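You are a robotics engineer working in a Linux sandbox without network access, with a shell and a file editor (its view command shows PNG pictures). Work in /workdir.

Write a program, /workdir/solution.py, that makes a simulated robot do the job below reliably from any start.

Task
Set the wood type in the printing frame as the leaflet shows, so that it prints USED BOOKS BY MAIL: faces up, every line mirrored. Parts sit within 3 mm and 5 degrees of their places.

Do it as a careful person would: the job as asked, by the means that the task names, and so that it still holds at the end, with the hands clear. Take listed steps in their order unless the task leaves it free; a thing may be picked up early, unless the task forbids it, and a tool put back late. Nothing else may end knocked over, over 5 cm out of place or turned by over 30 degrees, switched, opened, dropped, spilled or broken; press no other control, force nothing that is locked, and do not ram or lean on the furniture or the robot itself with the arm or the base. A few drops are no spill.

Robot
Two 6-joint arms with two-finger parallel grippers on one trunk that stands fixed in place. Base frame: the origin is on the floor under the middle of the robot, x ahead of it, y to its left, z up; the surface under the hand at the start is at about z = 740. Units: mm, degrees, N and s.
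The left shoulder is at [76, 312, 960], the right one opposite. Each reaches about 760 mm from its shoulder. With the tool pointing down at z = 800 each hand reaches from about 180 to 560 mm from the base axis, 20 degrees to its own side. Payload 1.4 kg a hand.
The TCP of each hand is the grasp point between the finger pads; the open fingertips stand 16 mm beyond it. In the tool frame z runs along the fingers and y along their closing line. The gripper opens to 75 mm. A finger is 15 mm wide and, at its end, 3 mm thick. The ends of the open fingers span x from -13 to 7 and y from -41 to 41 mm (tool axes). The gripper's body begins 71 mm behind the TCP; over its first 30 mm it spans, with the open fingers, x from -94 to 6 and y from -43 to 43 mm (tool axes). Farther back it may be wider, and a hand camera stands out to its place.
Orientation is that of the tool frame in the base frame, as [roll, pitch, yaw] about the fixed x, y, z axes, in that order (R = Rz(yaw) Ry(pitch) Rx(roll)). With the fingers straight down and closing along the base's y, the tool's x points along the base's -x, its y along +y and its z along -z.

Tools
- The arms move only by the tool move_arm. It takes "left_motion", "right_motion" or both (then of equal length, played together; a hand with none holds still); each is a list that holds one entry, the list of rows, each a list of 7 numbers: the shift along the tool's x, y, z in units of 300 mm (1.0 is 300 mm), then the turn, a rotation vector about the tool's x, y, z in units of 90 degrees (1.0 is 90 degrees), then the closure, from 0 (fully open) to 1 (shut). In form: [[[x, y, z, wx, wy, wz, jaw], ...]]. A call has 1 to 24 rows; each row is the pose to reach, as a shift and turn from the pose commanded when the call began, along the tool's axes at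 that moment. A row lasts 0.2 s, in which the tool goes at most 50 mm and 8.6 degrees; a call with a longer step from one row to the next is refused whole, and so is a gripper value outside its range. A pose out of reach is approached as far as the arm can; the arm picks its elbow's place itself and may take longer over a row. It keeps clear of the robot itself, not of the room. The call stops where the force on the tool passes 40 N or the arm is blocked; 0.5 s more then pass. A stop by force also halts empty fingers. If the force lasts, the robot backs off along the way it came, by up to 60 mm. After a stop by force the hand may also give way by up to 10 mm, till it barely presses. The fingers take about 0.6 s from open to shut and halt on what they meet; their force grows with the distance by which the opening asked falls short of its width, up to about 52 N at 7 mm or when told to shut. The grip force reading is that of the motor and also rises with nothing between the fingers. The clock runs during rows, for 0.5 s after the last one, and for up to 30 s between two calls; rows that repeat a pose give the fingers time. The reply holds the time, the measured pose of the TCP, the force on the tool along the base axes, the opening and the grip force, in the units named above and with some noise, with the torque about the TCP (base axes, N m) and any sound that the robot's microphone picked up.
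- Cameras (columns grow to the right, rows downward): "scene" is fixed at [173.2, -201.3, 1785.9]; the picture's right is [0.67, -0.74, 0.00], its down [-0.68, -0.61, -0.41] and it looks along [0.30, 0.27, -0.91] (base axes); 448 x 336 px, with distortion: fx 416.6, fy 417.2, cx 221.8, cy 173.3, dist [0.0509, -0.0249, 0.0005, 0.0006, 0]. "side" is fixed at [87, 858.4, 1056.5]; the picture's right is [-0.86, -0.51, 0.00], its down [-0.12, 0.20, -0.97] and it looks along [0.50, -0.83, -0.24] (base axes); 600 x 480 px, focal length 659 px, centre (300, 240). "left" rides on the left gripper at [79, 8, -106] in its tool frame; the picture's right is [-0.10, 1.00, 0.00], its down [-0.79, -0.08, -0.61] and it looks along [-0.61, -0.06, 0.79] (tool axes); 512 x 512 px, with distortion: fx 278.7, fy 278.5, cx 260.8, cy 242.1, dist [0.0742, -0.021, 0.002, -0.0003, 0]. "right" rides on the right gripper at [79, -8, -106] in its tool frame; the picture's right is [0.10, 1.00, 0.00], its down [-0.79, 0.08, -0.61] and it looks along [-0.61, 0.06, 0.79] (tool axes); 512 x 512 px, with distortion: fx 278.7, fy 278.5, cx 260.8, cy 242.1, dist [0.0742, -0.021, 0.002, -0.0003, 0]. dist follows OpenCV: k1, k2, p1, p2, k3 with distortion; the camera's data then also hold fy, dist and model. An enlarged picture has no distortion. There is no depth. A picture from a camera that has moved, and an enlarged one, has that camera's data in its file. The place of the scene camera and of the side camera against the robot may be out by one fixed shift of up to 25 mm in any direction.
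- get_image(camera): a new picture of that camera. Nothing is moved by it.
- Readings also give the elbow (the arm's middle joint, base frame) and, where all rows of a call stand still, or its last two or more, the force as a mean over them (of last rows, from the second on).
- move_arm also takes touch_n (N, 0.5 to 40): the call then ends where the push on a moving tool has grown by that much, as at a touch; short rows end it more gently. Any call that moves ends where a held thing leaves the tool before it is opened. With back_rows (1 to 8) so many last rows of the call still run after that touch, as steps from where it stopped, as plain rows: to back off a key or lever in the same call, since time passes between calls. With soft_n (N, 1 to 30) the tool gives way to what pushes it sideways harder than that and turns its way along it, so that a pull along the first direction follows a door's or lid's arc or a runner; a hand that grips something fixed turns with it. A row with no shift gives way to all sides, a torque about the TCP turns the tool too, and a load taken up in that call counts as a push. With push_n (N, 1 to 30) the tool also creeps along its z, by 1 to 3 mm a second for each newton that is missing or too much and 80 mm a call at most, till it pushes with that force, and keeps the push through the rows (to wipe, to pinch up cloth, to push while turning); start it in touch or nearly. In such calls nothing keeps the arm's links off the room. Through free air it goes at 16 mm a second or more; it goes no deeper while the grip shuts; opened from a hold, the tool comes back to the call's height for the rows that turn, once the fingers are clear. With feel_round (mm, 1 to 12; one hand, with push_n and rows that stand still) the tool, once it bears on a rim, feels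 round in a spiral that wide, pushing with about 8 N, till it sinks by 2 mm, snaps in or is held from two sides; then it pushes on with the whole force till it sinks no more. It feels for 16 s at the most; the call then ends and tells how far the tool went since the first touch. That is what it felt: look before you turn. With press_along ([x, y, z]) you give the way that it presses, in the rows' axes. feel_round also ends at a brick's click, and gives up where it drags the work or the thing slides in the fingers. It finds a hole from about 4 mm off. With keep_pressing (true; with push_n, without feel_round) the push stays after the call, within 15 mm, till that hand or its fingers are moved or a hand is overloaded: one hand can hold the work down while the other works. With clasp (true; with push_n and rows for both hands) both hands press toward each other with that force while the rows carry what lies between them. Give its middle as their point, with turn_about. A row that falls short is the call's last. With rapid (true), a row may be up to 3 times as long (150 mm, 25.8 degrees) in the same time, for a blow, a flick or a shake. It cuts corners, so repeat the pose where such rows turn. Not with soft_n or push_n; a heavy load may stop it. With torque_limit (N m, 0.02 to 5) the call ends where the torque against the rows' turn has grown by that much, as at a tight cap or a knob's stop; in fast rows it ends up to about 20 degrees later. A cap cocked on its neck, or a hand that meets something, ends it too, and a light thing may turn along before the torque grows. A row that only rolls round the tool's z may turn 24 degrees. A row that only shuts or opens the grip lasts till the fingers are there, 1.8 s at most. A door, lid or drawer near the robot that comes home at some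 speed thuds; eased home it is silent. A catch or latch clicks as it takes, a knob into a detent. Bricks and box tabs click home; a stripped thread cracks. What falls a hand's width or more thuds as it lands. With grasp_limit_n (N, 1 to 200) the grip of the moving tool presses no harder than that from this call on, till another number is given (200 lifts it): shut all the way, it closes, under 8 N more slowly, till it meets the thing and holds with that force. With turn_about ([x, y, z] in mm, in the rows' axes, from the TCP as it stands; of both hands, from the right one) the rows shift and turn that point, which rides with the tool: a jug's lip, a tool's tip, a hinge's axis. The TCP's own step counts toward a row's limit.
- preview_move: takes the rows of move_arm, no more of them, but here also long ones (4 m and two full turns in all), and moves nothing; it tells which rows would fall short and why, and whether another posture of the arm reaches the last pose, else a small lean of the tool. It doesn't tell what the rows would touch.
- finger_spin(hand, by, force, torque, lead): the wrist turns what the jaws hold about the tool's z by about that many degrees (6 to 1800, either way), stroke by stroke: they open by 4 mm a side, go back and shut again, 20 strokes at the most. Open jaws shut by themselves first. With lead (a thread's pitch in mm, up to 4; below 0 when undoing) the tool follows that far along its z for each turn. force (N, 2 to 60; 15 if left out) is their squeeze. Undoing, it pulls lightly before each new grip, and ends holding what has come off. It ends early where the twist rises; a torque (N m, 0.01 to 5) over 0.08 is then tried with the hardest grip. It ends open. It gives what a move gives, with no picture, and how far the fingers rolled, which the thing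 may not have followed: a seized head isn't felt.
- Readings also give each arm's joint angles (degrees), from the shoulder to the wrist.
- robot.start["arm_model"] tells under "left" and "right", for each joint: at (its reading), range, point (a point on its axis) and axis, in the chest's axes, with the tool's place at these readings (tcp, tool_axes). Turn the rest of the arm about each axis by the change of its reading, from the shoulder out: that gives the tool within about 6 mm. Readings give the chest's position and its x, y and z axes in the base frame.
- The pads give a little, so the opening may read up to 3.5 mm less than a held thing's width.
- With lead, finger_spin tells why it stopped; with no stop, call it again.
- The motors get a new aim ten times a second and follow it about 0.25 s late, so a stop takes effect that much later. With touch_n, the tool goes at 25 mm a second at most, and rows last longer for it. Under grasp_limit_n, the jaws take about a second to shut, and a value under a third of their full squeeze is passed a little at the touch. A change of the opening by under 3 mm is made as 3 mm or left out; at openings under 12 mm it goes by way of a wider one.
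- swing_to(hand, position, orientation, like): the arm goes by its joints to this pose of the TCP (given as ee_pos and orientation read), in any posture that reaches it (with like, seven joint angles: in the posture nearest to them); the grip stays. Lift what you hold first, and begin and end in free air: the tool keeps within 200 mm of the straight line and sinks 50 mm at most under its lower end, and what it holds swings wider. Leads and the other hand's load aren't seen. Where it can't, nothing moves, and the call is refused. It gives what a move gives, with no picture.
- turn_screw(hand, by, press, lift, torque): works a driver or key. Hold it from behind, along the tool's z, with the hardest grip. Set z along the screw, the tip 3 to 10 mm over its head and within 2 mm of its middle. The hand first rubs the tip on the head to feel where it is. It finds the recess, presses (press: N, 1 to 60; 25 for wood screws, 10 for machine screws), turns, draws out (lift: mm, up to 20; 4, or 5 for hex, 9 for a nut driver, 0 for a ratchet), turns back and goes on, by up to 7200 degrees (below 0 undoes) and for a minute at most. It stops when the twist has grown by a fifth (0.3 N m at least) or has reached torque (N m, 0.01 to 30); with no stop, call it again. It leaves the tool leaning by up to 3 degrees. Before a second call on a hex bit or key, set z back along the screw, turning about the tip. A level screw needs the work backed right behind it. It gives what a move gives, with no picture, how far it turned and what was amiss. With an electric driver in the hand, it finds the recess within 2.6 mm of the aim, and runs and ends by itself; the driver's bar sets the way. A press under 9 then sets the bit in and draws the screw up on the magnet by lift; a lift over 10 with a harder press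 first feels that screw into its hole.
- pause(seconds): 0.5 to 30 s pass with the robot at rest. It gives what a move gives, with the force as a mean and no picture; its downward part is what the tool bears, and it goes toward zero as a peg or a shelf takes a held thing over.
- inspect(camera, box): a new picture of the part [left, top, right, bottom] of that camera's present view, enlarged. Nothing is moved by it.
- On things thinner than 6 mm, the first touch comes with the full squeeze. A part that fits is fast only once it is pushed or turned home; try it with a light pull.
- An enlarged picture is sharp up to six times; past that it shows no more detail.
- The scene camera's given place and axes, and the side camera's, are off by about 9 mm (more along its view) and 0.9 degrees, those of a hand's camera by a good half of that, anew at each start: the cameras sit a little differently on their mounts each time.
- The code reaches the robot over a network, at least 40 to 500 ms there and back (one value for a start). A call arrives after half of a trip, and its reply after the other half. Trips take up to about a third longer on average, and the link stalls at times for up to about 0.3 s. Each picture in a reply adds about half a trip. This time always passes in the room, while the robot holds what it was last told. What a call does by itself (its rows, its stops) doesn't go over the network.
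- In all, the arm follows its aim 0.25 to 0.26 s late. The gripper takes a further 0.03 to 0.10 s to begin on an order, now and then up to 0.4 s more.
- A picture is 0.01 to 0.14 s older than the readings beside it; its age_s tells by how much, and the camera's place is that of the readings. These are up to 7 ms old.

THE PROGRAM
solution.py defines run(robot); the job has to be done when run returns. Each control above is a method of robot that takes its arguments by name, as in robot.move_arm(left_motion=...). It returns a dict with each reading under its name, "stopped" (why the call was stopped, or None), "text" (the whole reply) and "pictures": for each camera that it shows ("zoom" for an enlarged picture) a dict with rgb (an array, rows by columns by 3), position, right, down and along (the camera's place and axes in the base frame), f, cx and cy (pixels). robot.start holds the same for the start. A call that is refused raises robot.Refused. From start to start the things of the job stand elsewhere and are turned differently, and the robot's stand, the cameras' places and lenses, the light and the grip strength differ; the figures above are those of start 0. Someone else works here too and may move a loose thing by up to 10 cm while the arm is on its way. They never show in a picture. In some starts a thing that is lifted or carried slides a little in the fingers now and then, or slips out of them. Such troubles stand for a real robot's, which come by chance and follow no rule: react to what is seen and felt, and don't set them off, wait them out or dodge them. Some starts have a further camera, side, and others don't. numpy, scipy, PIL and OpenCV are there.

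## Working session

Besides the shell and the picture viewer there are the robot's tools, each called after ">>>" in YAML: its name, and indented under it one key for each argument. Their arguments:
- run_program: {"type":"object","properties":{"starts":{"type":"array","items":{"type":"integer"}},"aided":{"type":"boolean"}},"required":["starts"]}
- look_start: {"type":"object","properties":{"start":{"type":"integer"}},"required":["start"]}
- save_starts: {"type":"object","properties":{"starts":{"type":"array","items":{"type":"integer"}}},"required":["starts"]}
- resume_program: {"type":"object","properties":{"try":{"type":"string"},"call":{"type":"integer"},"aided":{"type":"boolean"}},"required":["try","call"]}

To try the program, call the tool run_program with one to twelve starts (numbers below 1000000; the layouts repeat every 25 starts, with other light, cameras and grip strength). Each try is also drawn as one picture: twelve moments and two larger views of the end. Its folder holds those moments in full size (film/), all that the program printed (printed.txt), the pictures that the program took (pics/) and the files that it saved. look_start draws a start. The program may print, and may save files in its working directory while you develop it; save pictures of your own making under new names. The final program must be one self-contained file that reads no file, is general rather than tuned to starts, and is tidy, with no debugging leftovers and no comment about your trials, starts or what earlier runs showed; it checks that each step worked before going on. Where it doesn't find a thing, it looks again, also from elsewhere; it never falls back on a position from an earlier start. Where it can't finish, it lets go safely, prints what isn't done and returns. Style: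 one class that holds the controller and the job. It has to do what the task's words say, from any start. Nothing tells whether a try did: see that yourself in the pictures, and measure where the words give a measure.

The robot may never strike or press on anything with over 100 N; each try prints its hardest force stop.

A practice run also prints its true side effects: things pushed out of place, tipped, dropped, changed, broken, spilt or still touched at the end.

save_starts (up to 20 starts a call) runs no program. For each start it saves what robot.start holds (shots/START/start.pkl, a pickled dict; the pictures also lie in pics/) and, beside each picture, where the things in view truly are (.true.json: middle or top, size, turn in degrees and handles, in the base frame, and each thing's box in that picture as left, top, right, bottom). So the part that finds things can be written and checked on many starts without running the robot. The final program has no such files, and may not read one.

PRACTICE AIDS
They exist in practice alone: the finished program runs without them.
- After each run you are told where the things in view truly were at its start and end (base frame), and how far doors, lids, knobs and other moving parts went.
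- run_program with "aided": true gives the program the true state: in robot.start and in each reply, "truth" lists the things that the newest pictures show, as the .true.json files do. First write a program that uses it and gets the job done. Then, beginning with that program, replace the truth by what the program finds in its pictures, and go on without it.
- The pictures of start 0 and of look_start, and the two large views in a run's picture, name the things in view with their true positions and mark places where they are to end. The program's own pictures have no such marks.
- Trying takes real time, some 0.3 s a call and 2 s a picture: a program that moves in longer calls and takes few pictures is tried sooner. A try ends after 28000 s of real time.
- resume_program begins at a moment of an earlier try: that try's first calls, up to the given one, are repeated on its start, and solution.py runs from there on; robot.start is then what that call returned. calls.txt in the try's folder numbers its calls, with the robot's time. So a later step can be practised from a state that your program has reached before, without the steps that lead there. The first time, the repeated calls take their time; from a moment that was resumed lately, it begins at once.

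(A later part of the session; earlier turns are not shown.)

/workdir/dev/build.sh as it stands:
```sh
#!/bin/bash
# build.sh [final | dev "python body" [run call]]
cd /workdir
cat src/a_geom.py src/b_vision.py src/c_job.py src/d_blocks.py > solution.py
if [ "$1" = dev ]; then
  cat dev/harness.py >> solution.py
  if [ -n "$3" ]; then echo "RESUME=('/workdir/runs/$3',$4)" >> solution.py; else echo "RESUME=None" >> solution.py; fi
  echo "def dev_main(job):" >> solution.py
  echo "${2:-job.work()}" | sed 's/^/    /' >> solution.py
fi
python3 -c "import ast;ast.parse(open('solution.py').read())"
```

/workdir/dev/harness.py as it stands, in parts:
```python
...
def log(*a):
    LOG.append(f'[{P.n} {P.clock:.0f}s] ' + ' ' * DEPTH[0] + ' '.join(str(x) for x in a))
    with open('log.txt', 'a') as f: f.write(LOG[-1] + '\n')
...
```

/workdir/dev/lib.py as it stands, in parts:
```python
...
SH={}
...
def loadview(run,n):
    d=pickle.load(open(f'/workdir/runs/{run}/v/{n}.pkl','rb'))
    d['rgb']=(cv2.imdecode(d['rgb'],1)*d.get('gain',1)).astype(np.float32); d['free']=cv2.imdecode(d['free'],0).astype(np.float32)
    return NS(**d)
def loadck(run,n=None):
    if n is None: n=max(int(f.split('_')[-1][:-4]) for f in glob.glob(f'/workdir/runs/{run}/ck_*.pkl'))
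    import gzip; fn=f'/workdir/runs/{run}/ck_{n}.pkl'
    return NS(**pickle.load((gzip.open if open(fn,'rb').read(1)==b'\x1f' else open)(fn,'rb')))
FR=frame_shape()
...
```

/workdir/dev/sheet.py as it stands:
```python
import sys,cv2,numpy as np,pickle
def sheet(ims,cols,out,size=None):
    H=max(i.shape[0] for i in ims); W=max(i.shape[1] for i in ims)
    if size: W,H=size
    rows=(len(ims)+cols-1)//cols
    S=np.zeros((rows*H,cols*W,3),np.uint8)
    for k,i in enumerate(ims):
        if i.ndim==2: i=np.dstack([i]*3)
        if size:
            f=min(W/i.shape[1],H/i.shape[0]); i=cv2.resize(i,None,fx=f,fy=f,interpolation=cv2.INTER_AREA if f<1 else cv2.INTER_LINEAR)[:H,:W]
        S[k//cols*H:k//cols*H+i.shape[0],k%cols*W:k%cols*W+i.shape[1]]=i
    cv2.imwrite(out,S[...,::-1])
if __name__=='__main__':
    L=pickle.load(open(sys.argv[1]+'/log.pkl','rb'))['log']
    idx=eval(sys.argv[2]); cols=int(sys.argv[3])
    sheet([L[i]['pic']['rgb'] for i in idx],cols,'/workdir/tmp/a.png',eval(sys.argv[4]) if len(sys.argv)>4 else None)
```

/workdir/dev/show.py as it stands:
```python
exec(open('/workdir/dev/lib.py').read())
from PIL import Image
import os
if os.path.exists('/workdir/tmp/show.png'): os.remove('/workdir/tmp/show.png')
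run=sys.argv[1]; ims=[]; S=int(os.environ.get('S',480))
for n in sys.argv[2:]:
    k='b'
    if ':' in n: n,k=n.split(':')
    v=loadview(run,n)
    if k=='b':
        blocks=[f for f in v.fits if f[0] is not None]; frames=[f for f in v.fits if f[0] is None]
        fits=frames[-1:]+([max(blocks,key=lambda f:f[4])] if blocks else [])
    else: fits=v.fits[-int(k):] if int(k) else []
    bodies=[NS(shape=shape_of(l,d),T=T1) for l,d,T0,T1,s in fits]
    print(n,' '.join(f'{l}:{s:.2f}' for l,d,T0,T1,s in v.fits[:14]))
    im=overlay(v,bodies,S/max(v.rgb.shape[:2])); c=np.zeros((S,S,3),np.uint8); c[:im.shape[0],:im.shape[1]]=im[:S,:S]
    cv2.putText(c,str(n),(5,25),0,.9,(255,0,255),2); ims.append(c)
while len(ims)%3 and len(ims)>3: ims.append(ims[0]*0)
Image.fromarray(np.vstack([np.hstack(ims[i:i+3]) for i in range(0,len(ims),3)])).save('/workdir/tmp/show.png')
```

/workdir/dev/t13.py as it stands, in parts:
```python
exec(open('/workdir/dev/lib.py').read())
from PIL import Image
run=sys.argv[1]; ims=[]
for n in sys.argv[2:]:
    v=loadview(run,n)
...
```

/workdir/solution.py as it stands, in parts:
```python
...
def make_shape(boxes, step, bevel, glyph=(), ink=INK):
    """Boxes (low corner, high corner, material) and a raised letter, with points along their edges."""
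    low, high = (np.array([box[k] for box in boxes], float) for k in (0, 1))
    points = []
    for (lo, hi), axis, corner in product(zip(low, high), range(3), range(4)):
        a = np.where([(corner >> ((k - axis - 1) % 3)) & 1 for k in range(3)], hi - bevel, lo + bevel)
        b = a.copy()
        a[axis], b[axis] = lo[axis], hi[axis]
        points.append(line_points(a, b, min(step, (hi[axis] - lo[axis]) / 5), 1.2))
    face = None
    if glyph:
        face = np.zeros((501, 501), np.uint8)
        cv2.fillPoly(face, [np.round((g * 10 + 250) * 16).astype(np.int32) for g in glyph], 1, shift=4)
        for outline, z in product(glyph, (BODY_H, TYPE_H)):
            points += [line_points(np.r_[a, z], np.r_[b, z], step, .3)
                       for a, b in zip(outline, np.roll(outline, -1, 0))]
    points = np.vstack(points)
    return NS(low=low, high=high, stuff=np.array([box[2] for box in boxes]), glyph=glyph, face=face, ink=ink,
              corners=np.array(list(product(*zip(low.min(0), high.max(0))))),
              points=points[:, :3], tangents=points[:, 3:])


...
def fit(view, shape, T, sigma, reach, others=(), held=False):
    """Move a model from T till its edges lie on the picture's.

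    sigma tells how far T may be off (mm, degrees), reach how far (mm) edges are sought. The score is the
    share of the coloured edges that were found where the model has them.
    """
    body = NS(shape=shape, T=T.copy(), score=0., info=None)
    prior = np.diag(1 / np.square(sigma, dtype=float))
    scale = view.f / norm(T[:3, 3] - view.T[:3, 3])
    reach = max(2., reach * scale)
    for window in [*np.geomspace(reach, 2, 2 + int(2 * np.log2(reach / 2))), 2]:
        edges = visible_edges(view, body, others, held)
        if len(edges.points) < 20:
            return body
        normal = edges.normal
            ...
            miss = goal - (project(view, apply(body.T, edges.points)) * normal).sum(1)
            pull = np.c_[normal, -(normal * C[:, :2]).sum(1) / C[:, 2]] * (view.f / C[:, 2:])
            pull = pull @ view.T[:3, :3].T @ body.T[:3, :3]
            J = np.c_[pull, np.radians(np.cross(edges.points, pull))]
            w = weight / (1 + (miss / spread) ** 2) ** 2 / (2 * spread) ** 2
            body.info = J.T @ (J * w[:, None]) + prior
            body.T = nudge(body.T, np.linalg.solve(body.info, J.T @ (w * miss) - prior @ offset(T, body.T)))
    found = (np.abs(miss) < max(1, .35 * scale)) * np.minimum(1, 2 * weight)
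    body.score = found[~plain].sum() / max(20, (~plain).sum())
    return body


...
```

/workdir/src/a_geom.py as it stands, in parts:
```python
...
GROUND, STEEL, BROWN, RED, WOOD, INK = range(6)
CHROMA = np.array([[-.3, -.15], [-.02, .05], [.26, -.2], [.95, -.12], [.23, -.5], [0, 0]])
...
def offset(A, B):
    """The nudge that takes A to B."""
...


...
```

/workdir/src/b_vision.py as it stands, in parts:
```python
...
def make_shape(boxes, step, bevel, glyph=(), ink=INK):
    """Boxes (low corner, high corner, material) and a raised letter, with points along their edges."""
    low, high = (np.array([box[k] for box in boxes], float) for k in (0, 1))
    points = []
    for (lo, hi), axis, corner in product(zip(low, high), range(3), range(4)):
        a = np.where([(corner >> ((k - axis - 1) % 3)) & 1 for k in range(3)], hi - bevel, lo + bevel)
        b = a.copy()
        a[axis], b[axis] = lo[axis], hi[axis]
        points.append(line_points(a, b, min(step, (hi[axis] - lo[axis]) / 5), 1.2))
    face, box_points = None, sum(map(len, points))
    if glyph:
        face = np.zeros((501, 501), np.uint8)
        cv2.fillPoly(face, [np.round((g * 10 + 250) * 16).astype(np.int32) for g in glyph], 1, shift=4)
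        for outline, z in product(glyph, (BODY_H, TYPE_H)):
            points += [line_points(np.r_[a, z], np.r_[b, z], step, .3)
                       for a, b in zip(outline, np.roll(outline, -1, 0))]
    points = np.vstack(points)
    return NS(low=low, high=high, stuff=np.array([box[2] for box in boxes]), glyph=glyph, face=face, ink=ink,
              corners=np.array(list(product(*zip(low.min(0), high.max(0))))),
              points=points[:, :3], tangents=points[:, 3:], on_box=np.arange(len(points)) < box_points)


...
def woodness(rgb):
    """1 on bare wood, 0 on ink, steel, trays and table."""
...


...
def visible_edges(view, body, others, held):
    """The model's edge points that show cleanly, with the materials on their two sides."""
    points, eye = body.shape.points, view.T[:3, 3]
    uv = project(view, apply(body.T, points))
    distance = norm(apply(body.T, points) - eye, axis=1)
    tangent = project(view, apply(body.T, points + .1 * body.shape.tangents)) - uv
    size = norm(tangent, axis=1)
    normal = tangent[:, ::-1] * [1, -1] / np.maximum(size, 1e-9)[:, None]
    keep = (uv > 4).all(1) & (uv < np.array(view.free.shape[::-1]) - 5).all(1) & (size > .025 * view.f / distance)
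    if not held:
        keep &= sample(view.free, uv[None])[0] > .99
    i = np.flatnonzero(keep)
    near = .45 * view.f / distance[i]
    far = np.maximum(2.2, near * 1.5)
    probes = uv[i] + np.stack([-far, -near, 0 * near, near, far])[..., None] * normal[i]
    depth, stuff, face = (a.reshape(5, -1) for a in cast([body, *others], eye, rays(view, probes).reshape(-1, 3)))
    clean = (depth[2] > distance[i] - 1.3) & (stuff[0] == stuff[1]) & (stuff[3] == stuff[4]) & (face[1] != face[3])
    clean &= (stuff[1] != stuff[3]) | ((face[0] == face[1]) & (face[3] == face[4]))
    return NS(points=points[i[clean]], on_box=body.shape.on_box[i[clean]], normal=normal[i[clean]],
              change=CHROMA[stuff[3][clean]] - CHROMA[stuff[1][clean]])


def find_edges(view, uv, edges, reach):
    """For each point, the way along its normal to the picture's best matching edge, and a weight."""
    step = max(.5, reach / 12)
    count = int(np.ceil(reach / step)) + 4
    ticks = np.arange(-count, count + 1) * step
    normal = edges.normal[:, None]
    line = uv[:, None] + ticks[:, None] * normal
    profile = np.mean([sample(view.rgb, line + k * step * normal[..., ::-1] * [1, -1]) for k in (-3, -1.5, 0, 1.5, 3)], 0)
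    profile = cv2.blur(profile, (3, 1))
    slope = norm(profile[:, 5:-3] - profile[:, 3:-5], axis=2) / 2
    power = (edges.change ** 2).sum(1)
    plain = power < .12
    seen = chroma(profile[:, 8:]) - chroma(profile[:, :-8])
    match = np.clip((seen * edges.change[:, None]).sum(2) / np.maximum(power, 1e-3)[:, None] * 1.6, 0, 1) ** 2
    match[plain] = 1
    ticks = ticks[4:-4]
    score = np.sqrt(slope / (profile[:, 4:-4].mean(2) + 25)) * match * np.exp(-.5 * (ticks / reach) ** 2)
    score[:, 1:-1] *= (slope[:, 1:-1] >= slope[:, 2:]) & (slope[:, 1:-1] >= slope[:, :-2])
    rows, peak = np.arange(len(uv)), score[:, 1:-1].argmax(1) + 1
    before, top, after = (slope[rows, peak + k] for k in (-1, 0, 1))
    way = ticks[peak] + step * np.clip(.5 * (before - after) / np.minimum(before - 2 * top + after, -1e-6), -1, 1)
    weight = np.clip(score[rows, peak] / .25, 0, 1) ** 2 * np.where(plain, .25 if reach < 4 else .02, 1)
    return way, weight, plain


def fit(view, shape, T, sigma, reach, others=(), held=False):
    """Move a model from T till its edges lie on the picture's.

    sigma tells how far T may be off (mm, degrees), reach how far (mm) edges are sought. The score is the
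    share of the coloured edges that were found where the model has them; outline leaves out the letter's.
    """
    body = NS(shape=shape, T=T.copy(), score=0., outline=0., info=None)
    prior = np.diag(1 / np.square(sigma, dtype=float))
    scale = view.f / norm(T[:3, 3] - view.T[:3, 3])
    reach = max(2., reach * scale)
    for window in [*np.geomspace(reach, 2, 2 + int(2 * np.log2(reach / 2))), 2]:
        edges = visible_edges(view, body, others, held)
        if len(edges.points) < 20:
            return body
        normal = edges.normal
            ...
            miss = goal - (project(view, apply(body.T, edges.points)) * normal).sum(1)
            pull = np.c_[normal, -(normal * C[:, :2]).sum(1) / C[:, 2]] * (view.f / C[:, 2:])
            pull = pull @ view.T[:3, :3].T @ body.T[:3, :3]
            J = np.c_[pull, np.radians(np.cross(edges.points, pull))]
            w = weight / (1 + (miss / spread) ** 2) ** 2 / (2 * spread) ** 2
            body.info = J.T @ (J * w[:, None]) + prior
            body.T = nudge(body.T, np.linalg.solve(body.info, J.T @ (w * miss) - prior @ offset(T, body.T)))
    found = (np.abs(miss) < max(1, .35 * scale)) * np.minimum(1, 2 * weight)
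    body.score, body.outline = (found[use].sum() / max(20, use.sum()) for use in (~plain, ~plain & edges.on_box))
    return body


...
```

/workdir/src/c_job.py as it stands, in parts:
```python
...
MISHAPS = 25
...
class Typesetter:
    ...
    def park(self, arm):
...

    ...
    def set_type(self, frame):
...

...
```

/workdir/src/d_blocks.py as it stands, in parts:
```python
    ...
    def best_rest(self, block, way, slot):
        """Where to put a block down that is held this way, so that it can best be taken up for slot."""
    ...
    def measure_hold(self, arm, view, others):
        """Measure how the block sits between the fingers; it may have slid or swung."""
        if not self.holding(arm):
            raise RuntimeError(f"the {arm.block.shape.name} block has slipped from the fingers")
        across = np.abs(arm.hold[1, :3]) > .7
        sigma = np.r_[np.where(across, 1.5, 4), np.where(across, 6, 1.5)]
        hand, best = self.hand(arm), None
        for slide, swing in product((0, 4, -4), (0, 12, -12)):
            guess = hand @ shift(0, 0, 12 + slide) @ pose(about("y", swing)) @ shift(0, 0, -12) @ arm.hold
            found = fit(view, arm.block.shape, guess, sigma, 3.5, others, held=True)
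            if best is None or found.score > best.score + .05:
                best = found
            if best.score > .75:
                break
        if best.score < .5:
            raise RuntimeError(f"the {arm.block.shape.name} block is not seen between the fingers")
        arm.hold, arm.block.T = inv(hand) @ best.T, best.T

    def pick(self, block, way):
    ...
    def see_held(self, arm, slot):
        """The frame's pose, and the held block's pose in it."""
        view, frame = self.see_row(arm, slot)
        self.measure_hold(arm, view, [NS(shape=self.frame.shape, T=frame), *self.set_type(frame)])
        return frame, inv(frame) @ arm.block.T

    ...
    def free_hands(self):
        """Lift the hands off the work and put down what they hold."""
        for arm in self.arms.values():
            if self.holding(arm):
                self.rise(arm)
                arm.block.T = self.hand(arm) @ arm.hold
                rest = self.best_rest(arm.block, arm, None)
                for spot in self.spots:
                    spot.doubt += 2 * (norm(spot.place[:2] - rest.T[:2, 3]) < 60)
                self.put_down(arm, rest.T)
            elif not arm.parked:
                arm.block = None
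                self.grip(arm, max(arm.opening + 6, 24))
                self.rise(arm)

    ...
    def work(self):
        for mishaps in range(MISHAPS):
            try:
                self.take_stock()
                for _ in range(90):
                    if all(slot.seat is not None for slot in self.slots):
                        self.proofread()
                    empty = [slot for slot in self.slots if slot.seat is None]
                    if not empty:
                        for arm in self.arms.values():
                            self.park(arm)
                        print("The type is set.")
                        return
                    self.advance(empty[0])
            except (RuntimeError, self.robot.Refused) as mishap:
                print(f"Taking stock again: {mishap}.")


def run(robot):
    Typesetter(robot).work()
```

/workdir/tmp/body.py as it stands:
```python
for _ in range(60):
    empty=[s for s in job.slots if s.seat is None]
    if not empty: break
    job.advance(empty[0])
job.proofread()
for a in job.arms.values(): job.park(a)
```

View /workdir/tmp/show.png

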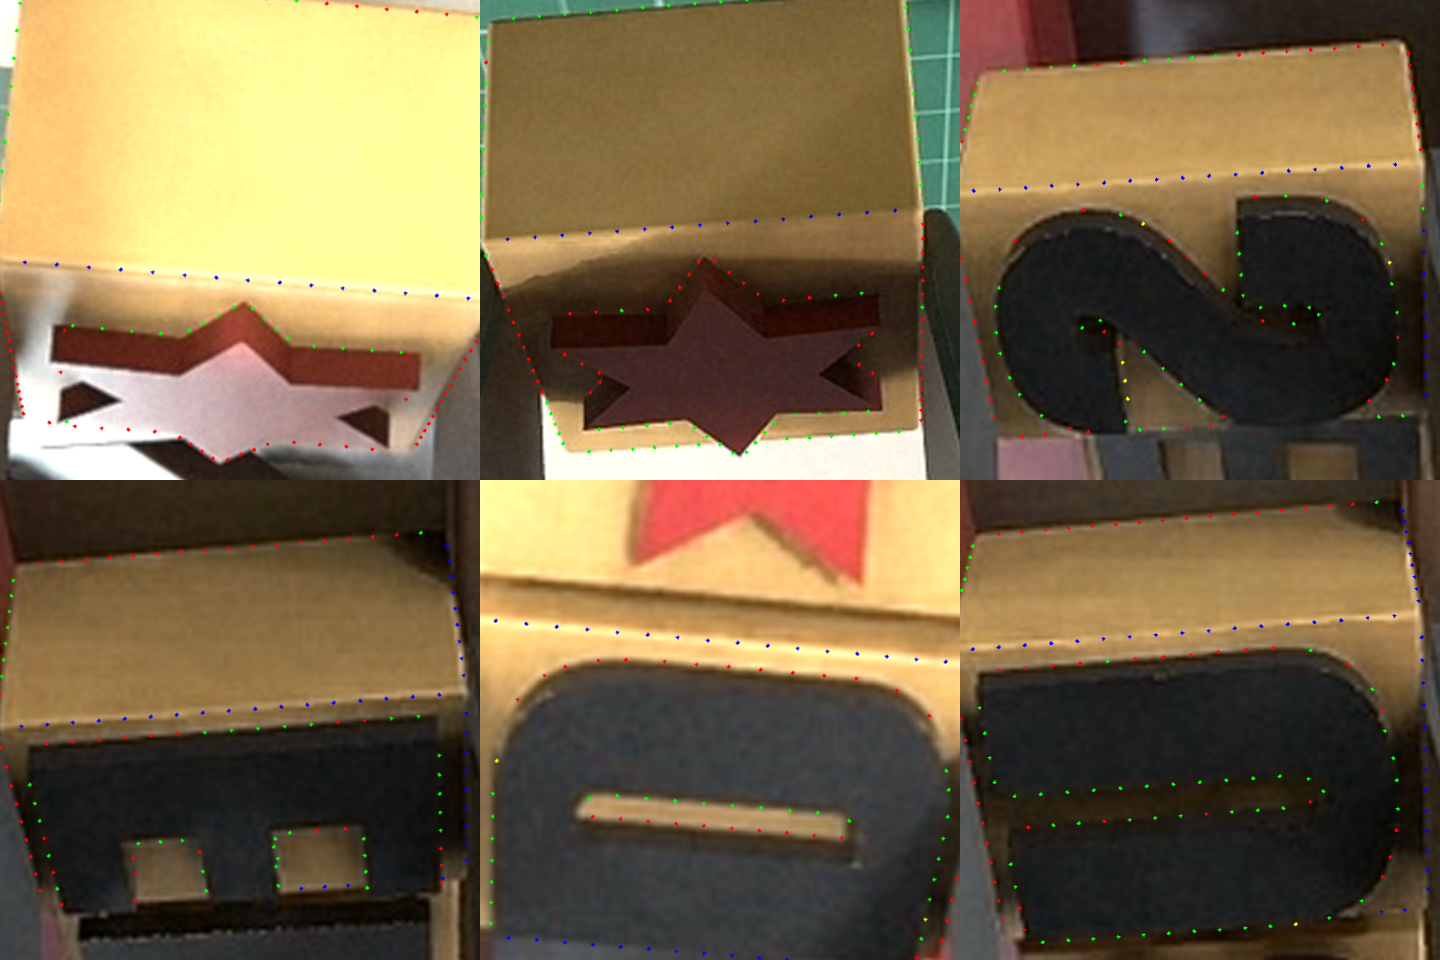

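```bash
cd /workdir && python3 - <<'E'
p='src/b_vision.py'; s=open(p).read()
s=s.replace("""    return NS(points=points[i[clean]], on_box=body.shape.on_box[i[clean]], normal=normal[i[clean]],
              change=CHROMA[stuff[3][clean]] - CHROMA[stuff[1][clean]])""","""    before, after = stuff[1][clean], stuff[3][clean]
    return NS(points=points[i[clean]], on_box=body.shape.on_box[i[clean]], normal=normal[i[clean]],
              change=CHROMA[after] - CHROMA[before], wood_side=1 * (after == WOOD) - (before == WOOD))""")
s=s.replace("""    match[plain] = 1
""","""    if reach < 4:
        ahead = edges.wood_side[:, None, None] > 0
        wood, other = np.where(ahead, profile[:, 8:], profile[:, :-8]), np.where(ahead, profile[:, :-8], profile[:, 8:])
        darker = np.clip(np.log((wood[..., 1] + 4) / (other[..., 1] + 4)) / .6, 0, 1) ** 2
        match = np.maximum(match, darker * woodness(wood) * np.abs(edges.wood_side[:, None]))
    match[plain] = 1
""")
open(p,'w').write(s)
E
cat > dev/t14.py <<'E'
exec(open('/workdir/dev/lib.py').read())
run=sys.argv[1]
for n in sys.argv[2:]:
    v=loadview(run,n)
    ck=loadck(run,max(int(f.split('_')[-1][:-4]) for f in glob.glob(f'/workdir/runs/{run}/ck_*.pkl') if int(f.split('_')[-1][:-4])<=int(n)))
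    fr=[f for f in v.fits if f[0] is None]
    others=[NS(shape=FR,T=fr[-1][3])]+[NS(shape=SH[s.shape.letter,s.shape.depth],T=fr[-1][3]@s.seat) for s in ck.slots if s.seat is not None] if fr else []
    out=[]
    for l,d,T0,T1,s in v.fits:
        if l is None: continue
        b=fit(v,SH[l,d],T0,[1.5,4,4,6,1.5,1.5] if not fr else [4,1.5,4,1.5,6,1.5],3.5,others,held=True)
        out.append(b)
    best=max(out,key=lambda b:b.score+b.outline)
    print(n,' '.join(f'{b.score:.2f}/{b.outline:.2f}({norm(offset(best.T,b.T)[:3]):.1f},{norm(offset(best.T,b.T)[3:]):.0f})' for b in out))
E
python3 dev/t14.py 017_start1 262 133 218 220 215 193 195 172 242; python3 dev/t13.py 017_start1 262 133 218 195 172 242
```

```text
262 0.44/0.43(4.2,13) 0.46/0.50(2.5,7) 0.33/0.37(6.4,22) 0.43/0.42(4.1,13) 0.56/0.74(0.0,0) 0.32/0.41(6.3,22) 0.16/0.23(8.1,14) 0.13/0.21(8.4,3) 0.31/0.35(6.7,24)
133 0.67/0.78(0.3,0) 0.66/0.65(2.2,3) 0.68/0.79(0.0,0) 0.68/0.79(0.1,0) 0.52/0.60(3.0,10) 0.64/0.74(1.5,1) 0.19/0.27(5.0,1) 0.28/0.35(5.3,13) 0.38/0.55(2.8,10)
218 0.75/0.70(0.1,0) 0.60/0.66(0.9,7) 0.76/0.71(0.0,0) 0.74/0.68(0.3,0) 0.62/0.63(1.3,7) 0.76/0.70(0.2,0) 0.75/0.69(0.3,0) 0.53/0.61(1.3,6) 0.49/0.29(1.7,5)
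220 0.76/0.75(0.0,0) 0.67/0.69(1.2,5) 0.57/0.23(2.4,6) 0.78/0.73(0.4,0) 0.68/0.66(1.7,5) 0.58/0.26(3.3,5) 0.77/0.74(0.2,0) 0.60/0.71(0.7,5) 0.57/0.30(2.1,6)
215 0.70/0.65(0.4,0) 0.56/0.65(0.7,6) 0.45/0.30(3.2,9) 0.70/0.68(0.0,0) 0.56/0.64(1.0,6) 0.69/0.68(0.1,0) 0.67/0.60(0.8,0) 0.53/0.65(1.0,6) 0.47/0.34(3.3,9)
193 0.76/0.59(0.2,0) 0.53/0.19(2.6,6) 0.48/0.28(3.4,9) 0.75/0.59(0.5,0) 0.64/0.34(1.0,3) 0.41/0.09(5.3,10) 0.78/0.64(0.0,0) 0.45/0.58(3.1,13) 0.45/0.25(3.8,10)
195 0.82/0.70(0.3,0) 0.51/0.04(3.2,6) 0.59/0.39(2.3,6) 0.81/0.70(0.7,0) 0.42/0.12(2.9,8) 0.61/0.40(2.4,6) 0.83/0.71(0.0,0) 0.53/0.08(4.0,6) 0.43/0.33(5.0,13)
172 0.79/0.20(0.3,0) 0.52/0.15(3.5,9) 0.61/0.10(2.5,6) 0.79/0.20(0.0,0) 0.51/0.15(3.5,11) 0.78/0.15(1.0,2) 0.78/0.20(0.5,0) 0.48/0.10(4.3,10) 0.56/0.05(3.8,9)
242 0.83/0.70(0.0,0) 0.82/0.70(0.0,0) 0.83/0.70(0.0,0) 0.82/0.70(0.1,0) 0.54/0.63(1.4,5) 0.83/0.70(0.1,0) 0.82/0.70(0.1,0) 0.82/0.70(0.1,0) 0.54/0.25(2.3,5)
```

View /workdir/tmp/show.png

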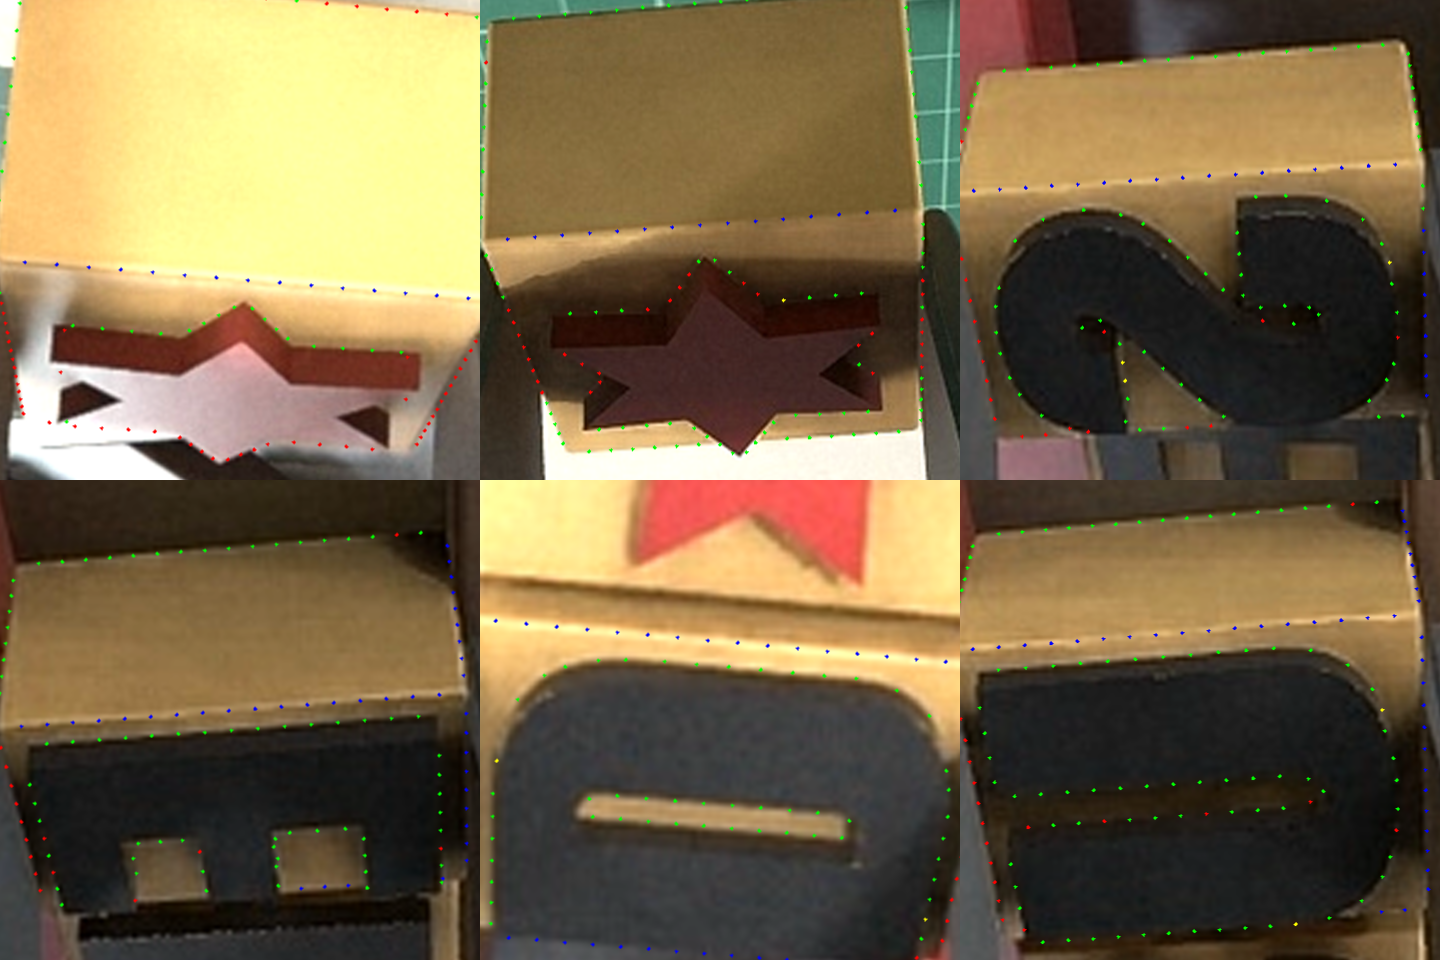

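```bash
cd /workdir && python3 - <<'E'
p='src/b_vision.py'; s=open(p).read()
s=s.replace("""    face, box_points = None, sum(map(len, points))
""","""    face = None
""")
s=s.replace(", on_box=np.arange(len(points)) < box_points)",")")
s=s.replace(" on_box=body.shape.on_box[i[clean]],","")
s=s.replace("score=0., outline=0., info","score=0., info")
s=s.replace("""    body.score, body.outline = (found[use].sum() / max(20, use.sum()) for use in (~plain, ~plain & edges.on_box))
""","""    body.score = found[~plain].sum() / max(20, (~plain).sum())
""")
s=s.replace("; outline leaves out the letter's.",".")
open(p,'w').write(s)
p='src/d_blocks.py'; s=open(p).read()
s=s.replace('''        """Measure how the block sits between the fingers; it may have slid or swung."""''','''        """Measure how the block sits between the fingers; it may have slid or swung. False if it does not show."""''')
s=s.replace("""            if best is None or found.score > best.score + .05:
                best = found
            if best.score > .75:
                break
        if best.score < .5:
            raise RuntimeError(f"the {arm.block.shape.name} block is not seen between the fingers")
        arm.hold, arm.block.T = inv(hand) @ best.T, best.T
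""","""            if best is None or found.score > best.score + .03:
                best = found
            if best.score > .8:
                break
        if best.score > .55:
            arm.hold, arm.block.T = inv(hand) @ best.T, best.T
        return best.score > .55
""")
s=s.replace("""        self.measure_hold(arm, view, [NS(shape=self.frame.shape, T=frame), *self.set_type(frame)])
""","""        if not self.measure_hold(arm, view, [NS(shape=self.frame.shape, T=frame), *self.set_type(frame)]):
            raise RuntimeError(f"the {arm.block.shape.name} block is not seen between the fingers")
""")
s=s.replace("""                rest = self.best_rest(arm.block, arm, None)
""","""                rest = self.best_rest(arm.block, NS(arm=arm, hold=arm.hold), None)
                if rest.T is None:
                    raise RuntimeError(f"there is no place to put the {arm.block.shape.name} block down")
""")
s=s.replace("""                print(f"Taking stock again: {mishap}.")
""","""                print(f"Taking stock again: {mishap}.")
        self.give_up()

    def give_up(self):
        try:
            self.free_hands()
            for arm in self.arms.values():
                self.park(arm)
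        except (RuntimeError, self.robot.Refused) as mishap:
            print(f"The hands are not clear: {mishap}.")
        print("Not set:", ", ".join(slot.shape.name for slot in self.slots if slot.seat is None))
""")
s=s.replace("for mishaps in range(MISHAPS)","for _ in range(MISHAPS)")
open(p,'w').write(s)
E
dev/build.sh dev "$(cat tmp/body.py)" 015_start1 122
```

```text
(no output)
```

>>> resume_program:
  try: "runs/015_start1"
  call: 122

```text
start 1: the program ran to its end; ended at 589 s after 211 calls; force stops 0; side effects: none; picture: runs/018_start1/film.png
truly, at the start (base frame, mm): printing frame middle [520.0, 99.0, 749.0], turned 114.0 degrees; star block middle [635.0, 370.0, 756.0], turned -89.0 degrees; letter u block middle [536.0, 348.0, 756.0], turned 88.0 degrees; letter s block middle [475.0, 298.0, 756.0], turned -90.0 degrees; letter e block middle [555.0, 442.0, 756.0], turned -88.0 degrees; letter d block middle [475.0, -210.0, 756.0], turned -88.0 degrees; star block middle [635.0, -138.0, 756.0], turned -89.0 degrees; large letter b block middle [475.0, 442.0, 756.0], turned -87.0 degrees; large letter o block middle [555.0, -138.0, 756.0], turned -94.0 degrees; large letter o block middle [555.0, 298.0, 756.0], turned -95.0 degrees; large letter k block middle [475.0, -282.0, 756.0], turned -86.0 degrees; large letter s block middle [635.0, 442.0, 756.0], turned -89.0 degrees; letter b block middle [475.0, 370.0, 756.0], turned -87.0 degrees; letter y block middle [475.0, -138.0, 756.0], turned -92.0 degrees; blank block middle [555.0, -210.0, 754.0], turned -89.0 degrees; letter m block middle [635.0, 298.0, 756.0], turned -93.0 degrees
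truly, at the end (base frame, mm): printing frame middle [312.0, 9.0, 749.0], turned 118.0 degrees; star block middle [291.0, -78.0, 758.0], turned 118.0 degrees; letter u block middle [244.0, 13.0, 758.0], turned 117.0 degrees; letter s block middle [256.0, -10.0, 758.0], turned 117.0 degrees; letter e block middle [266.0, -30.0, 758.0], turned 117.0 degrees; letter d block middle [277.0, -52.0, 758.0], turned 117.0 degrees; star block middle [231.0, 40.0, 764.0], turned 118.0 degrees; large letter b block middle [475.0, 442.0, 756.0], turned -87.0 degrees; large letter o block middle [555.0, -138.0, 756.0], turned -94.0 degrees; large letter o block middle [555.0, 298.0, 756.0], turned -95.0 degrees; large letter k block middle [475.0, -282.0, 756.0], turned -86.0 degrees; large letter s block middle [635.0, 442.0, 756.0], turned -89.0 degrees; letter b block middle [475.0, 370.0, 756.0], turned -87.0 degrees; letter y block middle [475.0, -138.0, 756.0], turned -92.0 degrees; blank block middle [555.0, -210.0, 754.0], turned -89.0 degrees; letter m block middle [635.0, 298.0, 756.0], turned -93.0 degrees
Traceback (most recent call last):
  File "solution.py", line 1509, in run
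    dev_main(job)
    ~~~~~~~~^^^^^
  File "solution.py", line 1525, in dev_main
    job.advance(empty[0])
    ~~~~~~~~~~~^^^^^^^^^^
  File "solution.py", line 1457, in g
    out = f(self, *a, **k)
  File "solution.py", line 1346, in advance
    self.insert(move.way.arm, slot)
    ~~~~~~~~~~~^^^^^^^^^^^^^^^^^^^^
  File "solution.py", line 1457, in g
    out = f(self, *a, **k)
  File "solution.py", line 1292, in insert
    raise RuntimeError(f"the {slot.shape.name} block does not sit in its slot")
RuntimeError: the star block does not sit in its slot

set 5 real 204 s; calls 333 ; mishaps 2
```

```bash
cd /workdir && awk '/advance slot\(star,65/{f=1} f' runs/018_start1/log.txt | grep -v "look\|File\|\^\^" | cut -c1-200 | sed -n '/CK insert/,$p' | head -120
```

```text
[285 526s]  CK insert
[285 526s]  insert right slot(star,65,59)
[287 532s]   drive right 20 <[238.9  42.4 805.5] ty117.6 t9.0> miss [ 0.8 -0.5  2. ] [-0.1 -0.1 -0.4] lead [-0.4  1.3 -0.9  0.2  0.2  0. ] F [-0.3, 0.3, 0.2] w 35.5
[288 534s]   drive right 1 <[238.9  42.4 805.5] ty117.6 t9.0> miss [ 0.1 -0.2 -0.9] [-0.2 -0.1 -0.3] lead [-0.5  1.5 -0.1  0.4  0.3  0.2] F [-0.5, -1.1, 0.2] w 35.5
[288 534s]   align right slot(star,65,59) <[69.6 61.1 38.8] y0.0 t9.0> [2.50,4,4,3,..]
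[289 534s]     row [-0.3  1.5  0.   0.3  0.   0.1] 0.91
[289 534s]     hold [  2.1  -1.  -30.1  -0.1   0.5   0. ] score 0.86 3
[289 534s]    held [ 4.7  0.6 27.5  8.6  0.7 -0.3]
[289 534s]    -> <[319.4   7.8 740. ] y117.6 t0.3>
[290 536s]   drive right 1 <[237.7  41.  794.9] ty117.6 t9.4> miss [-1.5  1.7  0.9] [0.7 0.5 0.3] lead [ 1.  -0.1 -1.  -0.3 -0.3  0. ] F [1.8, -0.2, 3.7] w 35.5
[291 537s]   drive right 1 <[237.7  41.  794.9] ty117.6 t9.4> miss [-1.1  1.2  0.8] [0.4 0.6 0.2] lead [ 2.1 -1.3 -1.9 -0.7 -0.9 -0.1] F [0.8, 1.4, 5.8] w 35.5
[292 538s]   drive right 1 <[237.7  41.  794.9] ty117.6 t9.4> miss [-1.4  0.9  0.6] [0.3 0.6 0.1] lead [ 3.6 -2.1 -2.5 -0.9 -1.5 -0.1] F [-0.1, -0.7, 6.4] w 35.5
[293 539s]   drive right 1 <[237.7  41.  794.9] ty117.6 t9.4> miss [ 2.2 -1.8 -0.6] [-0.4 -1.1 -0.1] lead [ 1.4 -0.3 -1.9 -0.5 -0.4 -0.1] F [0.1, -0.9, 0.6] w 35.5
[293 539s]   align right slot(star,65,59) <[69.6 61.1 24.8] y0.0 t9.0> [1.50,1.20,1.20,1.50,..]
[294 539s]     row [ 0.1  1.6 -0.4  0.2  0.2  0.2] 1.0
[294 539s]     hold [  1.5  -0.7 -32.3   0.   -0.3  -0.1] score 0.9 3
[294 539s]    held [ 0.6  1.3 15.6  8.4 -0.2 -0.5]
[295 541s]    drive right 1 <[237.3  42.4 796.5] ty117.8 t9.2> miss [ 1.2 -0.6 -2.7] [-0.2 -0.4 -0.1] lead [ 0.1  0.4  0.7 -0.3 -0.1 -0. ] F [-0.4, -0.8, -0.3] w 35.5
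[296 542s]    drive right 1 <[237.3  42.4 796.5] ty117.8 t9.2> miss [ 1.7 -0.  -0.4] [-0.2 -0.2 -0.2] lead [-1.5  0.4  1.  -0.1  0.1  0.2] F [0.2, -0.5, -0.4] w 35.5
[297 544s]    drive right 1 <[237.3  42.4 796.5] ty117.8 t9.2> miss [ 0.5 -0.1 -0.8] [-0.2 -0.2 -0.2] lead [-2.1  0.5  1.8  0.1  0.3  0.3] F [1.3, -2.4, -0.7] w 35.5
[298 545s]    drive right 1 <[237.3  42.4 796.5] ty117.8 t9.2> miss [ 0.6  0.1 -0.4] [-0.1 -0.3 -0.1] lead [-2.7  0.4  2.1  0.2  0.6  0.4] F [1.7, -0.6, -0.7] w 35.5
[299 545s]     row [ 0.8  2.1 -0.   0.3  0.   0.3] 0.94
[299 545s]     hold [  2.3  -1.1 -30.3  -0.3   0.5  -0. ] score 0.89 3
[299 545s]    held [ 4.6  0.5 18.7  8.4  1.2 -0.1]
[300 547s]    drive right 1 <[236.7  41.2 795.1] ty117.9 t9.7> miss [0.8 1.5 0.4] [ 0.4 -0.5  0.2] lead [-3.5 -1.   1.7 -0.2  1.1  0.2] F [2.4, 1.7, -0.7] w 35.5
[301 548s]    drive right 1 <[236.7  41.2 795.1] ty117.9 t9.7> miss [0.3 0.9 0.5] [ 0.5 -0.  -0. ] lead [-3.8 -1.8  1.3 -0.7  1.1  0.2] F [1.6, 0.9, -0.5] w 35.5
[302 549s]    drive right 1 <[236.7  41.2 795.1] ty117.9 t9.7> miss [-0.  -0.1  1. ] [-0.3  0.3  0.2] lead [-3.7 -1.8  0.1 -0.4  0.8  0.1] F [1.0, 0.4, 1.4] w 35.5
[303 550s]    drive right 1 <[236.7  41.2 795.1] ty117.9 t9.7> miss [-0.2  0.1  0.3] [ 0.3  0.1 -0.1] lead [-3.4 -1.8 -0.1 -0.8  0.7  0.3] F [1.0, 0.8, 3.0] w 35.5
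[304 550s]     row [ 0.3  2.6 -0.6  0.4  0.1  0.2] 0.94
[304 550s]     hold [  2.   -0.9 -30.3  -0.2   0.2   0. ] score 0.91 3
[304 550s]    held [ 5.1  2.4 18.7  9.  -0.7 -0. ]
[304 550s]    -> <[318.1   7.8 739.4] y117.8 t0.4>
[305 555s]   drive right 10 <[241.5  33.5 777.5] ty117.8 t0.6> miss [-2.   3.4  8.1] [-0.6  3.9 -1.2] lead [-3.4 -1.8 -0.1 -0.8  0.7  0.3] F [4.0, 0.6, 3.7] w 35.5
[306 555s]    row [ 0.2  1.5 -0.1  0.2  0.3  0.4] 0.98
[306 555s]    hold [  2.9  -0.7 -30.8  -0.2  -0.9  -0.4] score 0.91 3
[306 555s]   held [ 1.2  0.   8.3  3.9 -2.6 -1.9]
[307 557s]   drive right 1 <[239.4  36.9 818.5] ty116.5 t4.5> miss [ 0.6 -0.7  7.8] [-1.8  2.8  0.2] lead [-3.9 -1.3 -8.8  1.  -2.2  0.1] F [0.2, 1.0, -1.0] w 35.5
[308 559s]   drive right 3 <[239.2  42.1 809.3] ty118.0 t9.2> miss [-1.1  0.4  0.8] [-0.   0.3  0. ] lead [-2.8 -1.7 -9.6  1.1 -2.5  0.1] F [-0.4, 0.2, 0.5] w 35.5
[308 559s]   align right slot(star,65,59) <[69.6 61.1 38.8] y0.0 t9.0> [2.50,4,4,3,..]
[309 559s]     row [-0.1  1.4 -0.4  0.3  0.1  0.2] 0.89
[309 559s]     hold [  2.1  -1.1 -30.9  -0.1   0.6   0. ] score 0.89 3
[309 559s]    held [ 5.   1.6 32.6  9.1  1.3  0.4]
[309 559s]    -> <[319.4   8.1 739.6] y117.7 t0.3>
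[310 562s]   drive right 1 <[237.6  41.  795.3] ty117.6 t9.4> miss [-2.3  0.2  0.8] [ 0.2  0.8 -0.1] lead [ -0.4  -1.8 -10.5   0.8  -3.3   0.3] F [0.9, -0.8, 4.4] w 35.5
[311 563s]   drive right 1 <[237.6  41.  795.3] ty117.6 t9.4> miss [-2.5  0.7  0.6] [0.2 0.6 0.1] lead [  2.1  -2.5 -11.2   0.6  -3.8   0.2] F [0.5, -1.6, 5.1] w 35.5
[312 564s]   drive right 1 <[237.6  41.  795.3] ty117.6 t9.4> miss [-0.8  0.1  0.7] [ 0.2  0.6 -0.2] lead [  3.   -2.6 -12.    0.3  -4.4   0.4] F [0.4, 0.2, 6.0] w 35.5
[313 565s]   drive right 1 <[237.6  41.  795.3] ty117.6 t9.4> miss [-1.6  0.7  0.2] [0.2 0.4 0. ] lead [  4.6  -3.3 -12.3   0.2  -4.8   0.4] F [1.1, 1.5, 8.5] w 35.5
[313 565s]   align right slot(star,65,59) <[69.6 61.1 24.8] y0.0 t9.0> [1.50,1.20,1.20,1.50,..]
[314 565s]     row [-0.3  0.3 -0.9  0.   0.1  0.1] 0.94
[314 565s]     hold [  2.3  -0.7 -30.5   0.1   0.5   0.2] score 0.9 3
[314 565s]    held [ 6.4  5.  19.4  9.7 -0.6  0.2]
[315 567s]    drive right 1 <[238.7  41.4 794. ] ty117.4 t9.0> miss [-2.7  0.8  1.2] [0.4 0.7 0.3] lead [  7.2  -4.  -13.6  -0.2  -5.5   0.2] F [0.5, 0.3, 12.0] w 35.5
[316 568s]    drive right 1 <[238.7  41.4 794. ] ty117.4 t9.0> miss [-2.4  0.4  1. ] [0.2 0.6 0.2] lead [  9.6  -4.4 -14.6  -0.4  -6.1   0. ] F [-1.0, -1.8, 11.2] w 35.5
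[317 569s]    drive right 1 <[238.7  41.4 794. ] ty117.4 t9.0> miss [-1.4  0.1  0.6] [0.2 0.6 0.1] lead [ 11.   -4.5 -15.3  -0.5  -6.7  -0. ] F [0.1, -1.8, 13.0] w 35.5
[318 571s]    drive right 1 <[238.7  41.4 794. ] ty117.4 t9.0> miss [-1.8  0.1  0.3] [-0.   0.5  0.1] lead [ 12.9  -4.6 -15.7  -0.5  -7.3  -0. ] F [-0.5, -2.4, 15.5] w 35.5
[319 571s]     row [-0.8 -0.4 -1.3 -0.2  0.2  0.1] 0.94
[319 571s]     hold [  2.4  -0.8 -30.2   0.2  -0.    0.2] score 0.92 3
[319 571s]    held [ 6.2  5.  19.2  9.8 -0.8  0.1]
[320 573s]    drive right 1 <[239.3  41.4 793. ] ty117.4 t8.6> miss [ 5.3 -3.2 -3.9] [-0.9 -2.  -0.1] lead [  7.6  -1.3 -11.8   0.4  -5.3  -0. ] F [-3.0, 1.1, 5.6] w 35.5
[321 574s]    drive right 1 <[239.3  41.4 793. ] ty117.4 t8.6> miss [ 4.8 -2.7 -2.8] [-1.  -1.8 -0.3] lead [ 2.7  1.4 -9.   1.4 -3.5  0.2] F [-1.4, -1.4, 1.2] w 35.5
[322 575s]    drive right 1 <[239.3  41.4 793. ] ty117.4 t8.6> miss [4.8 2.  0.2] [ 0.2 -1.2  0.1] lead [-2.1 -0.5 -9.1  1.2 -2.3  0.1] F [-1.2, -0.8, -0.4] w 35.5
[323 576s]    drive right 1 <[239.3  41.4 793. ] ty117.4 t8.6> miss [ 0.6  0.6 -0.7] [-0.1 -0.4  0.2] lead [-2.7 -1.1 -8.4  1.3 -2.  -0.1] F [0.4, 1.0, -0.2] w 35.5
[324 576s]     row [0.2 1.5 0.1 0.2 0.1 0.1] 0.98
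[324 576s]     hold [  3.1  -1.5 -29.6  -0.9  -1.1   0.4] score 0.9 3
[324 576s]    held [ 4.5 -1.1 15.6  7.2 -0.7  0.2]
[325 578s]    drive right 1 <[237.3  41.1 794.5] ty117.3 t10.2> miss [0.6 0.3 0.8] [ 0.2 -0.1 -0.1] lead [-3.3 -1.4 -9.1  1.1 -1.8 -0.1] F [-0.3, -0.9, 0.0] w 35.5
[326 579s]    drive right 1 <[237.3  41.1 794.5] ty117.3 t10.2> miss [0.4 0.4 0.4] [ 0.2 -0.   0. ] lead [-3.7 -1.8 -9.5  0.9 -1.8 -0.1] F [-0.3, -1.3, 0.3] w 35.5
[327 579s]     row [ 0.2  2.2 -0.4  0.4  0.1  0.1] 0.96
[327 579s]     hold [  3.   -1.3 -29.5  -1.4  -1.    0.2] score 0.92 3
[327 579s]    held [ 4.8  1.4 18.6  8.2 -0.1 -0.1]
[327 579s]    -> <[318.5   7.9 739.6] y117.7 t0.4>
[328 584s]   drive right 10 <[242.3  33.5 777. ] ty117.5 t2.1> miss [-3.6  3.4  6.6] [ 1.3  1.9 -2.6] lead [-3.7 -1.8 -9.5  0.9 -1.8 -0.1] F [6.0, 1.7, 7.1] w 35.5
[329 584s]    row [ 0.7  0.9 -0.7  0.1  0.2  0.5] 0.97
[329 584s]    hold [  3.5  -1.1 -30.4  -0.8  -1.2   0.5] score 0.88 3
[329 584s]   held [ 1.6 -0.2  7.1  2.  -2.5 -2.7]
[330 586s]   drive right 2 <[240.   32.1 777.1] ty117.6 t1.7> miss [-1.3  4.7  6.4] [ 1.4  2.9 -2.7] lead [-3.7 -1.8 -9.5  0.9 -1.8 -0.1] F [6.1, 2.2, 5.9] w 35.5
[330 586s]   release right 4.50
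[331 587s]    grip right (np.float64(45.0),) 44.9 0.1
[332 589s]    drive right 1 <[243.2  37.4 803.2] ty114.4 t1.6> miss [2.8 0.7 3.1] [-0.4  1.3 -0.6] lead [ -6.3  -2.5 -12.8   1.3  -3.1   0.5] F [-0.1, -0.1, -0.5] w 45.2
[333 589s]   row [-0.6  0.5 -0.   0.2 -0.  -0.1] 0.82
[333 589s]   seat slot(star,65,59) False [ 5.1 -0.7 -0.4  1.3  0.1 -0.1] 0.34
[333 589s]   !! insert RuntimeError('the star block does not sit in its slot')
[333 589s]  !! advance RuntimeError('the star block does not sit in its slot')
[333 589s] Traceback (most recent call last):
    dev_main(job)
    job.advance(empty[0])
    out = f(self, *a, **k)
    self.insert(move.way.arm, slot)
    out = f(self, *a, **k)
    raise RuntimeError(f"the {slot.shape.name} block does not sit in its slot")
RuntimeError: the star block does not sit in its slot

[333 589s] CK end
```

```bash
cd /workdir && S=620 python3 dev/show.py 018_start1 294 319 306 329 333:0 333
```

```text
294 None:1.00 None:1.00 *:0.90
319 None:0.80 None:0.94 *:0.92
306 None:0.86 None:0.98 *:0.91
329 None:0.95 None:0.97 *:0.88
333 None:0.84 None:0.82 *:0.19 *:0.34
333 None:0.84 None:0.82 *:0.19 *:0.34
```

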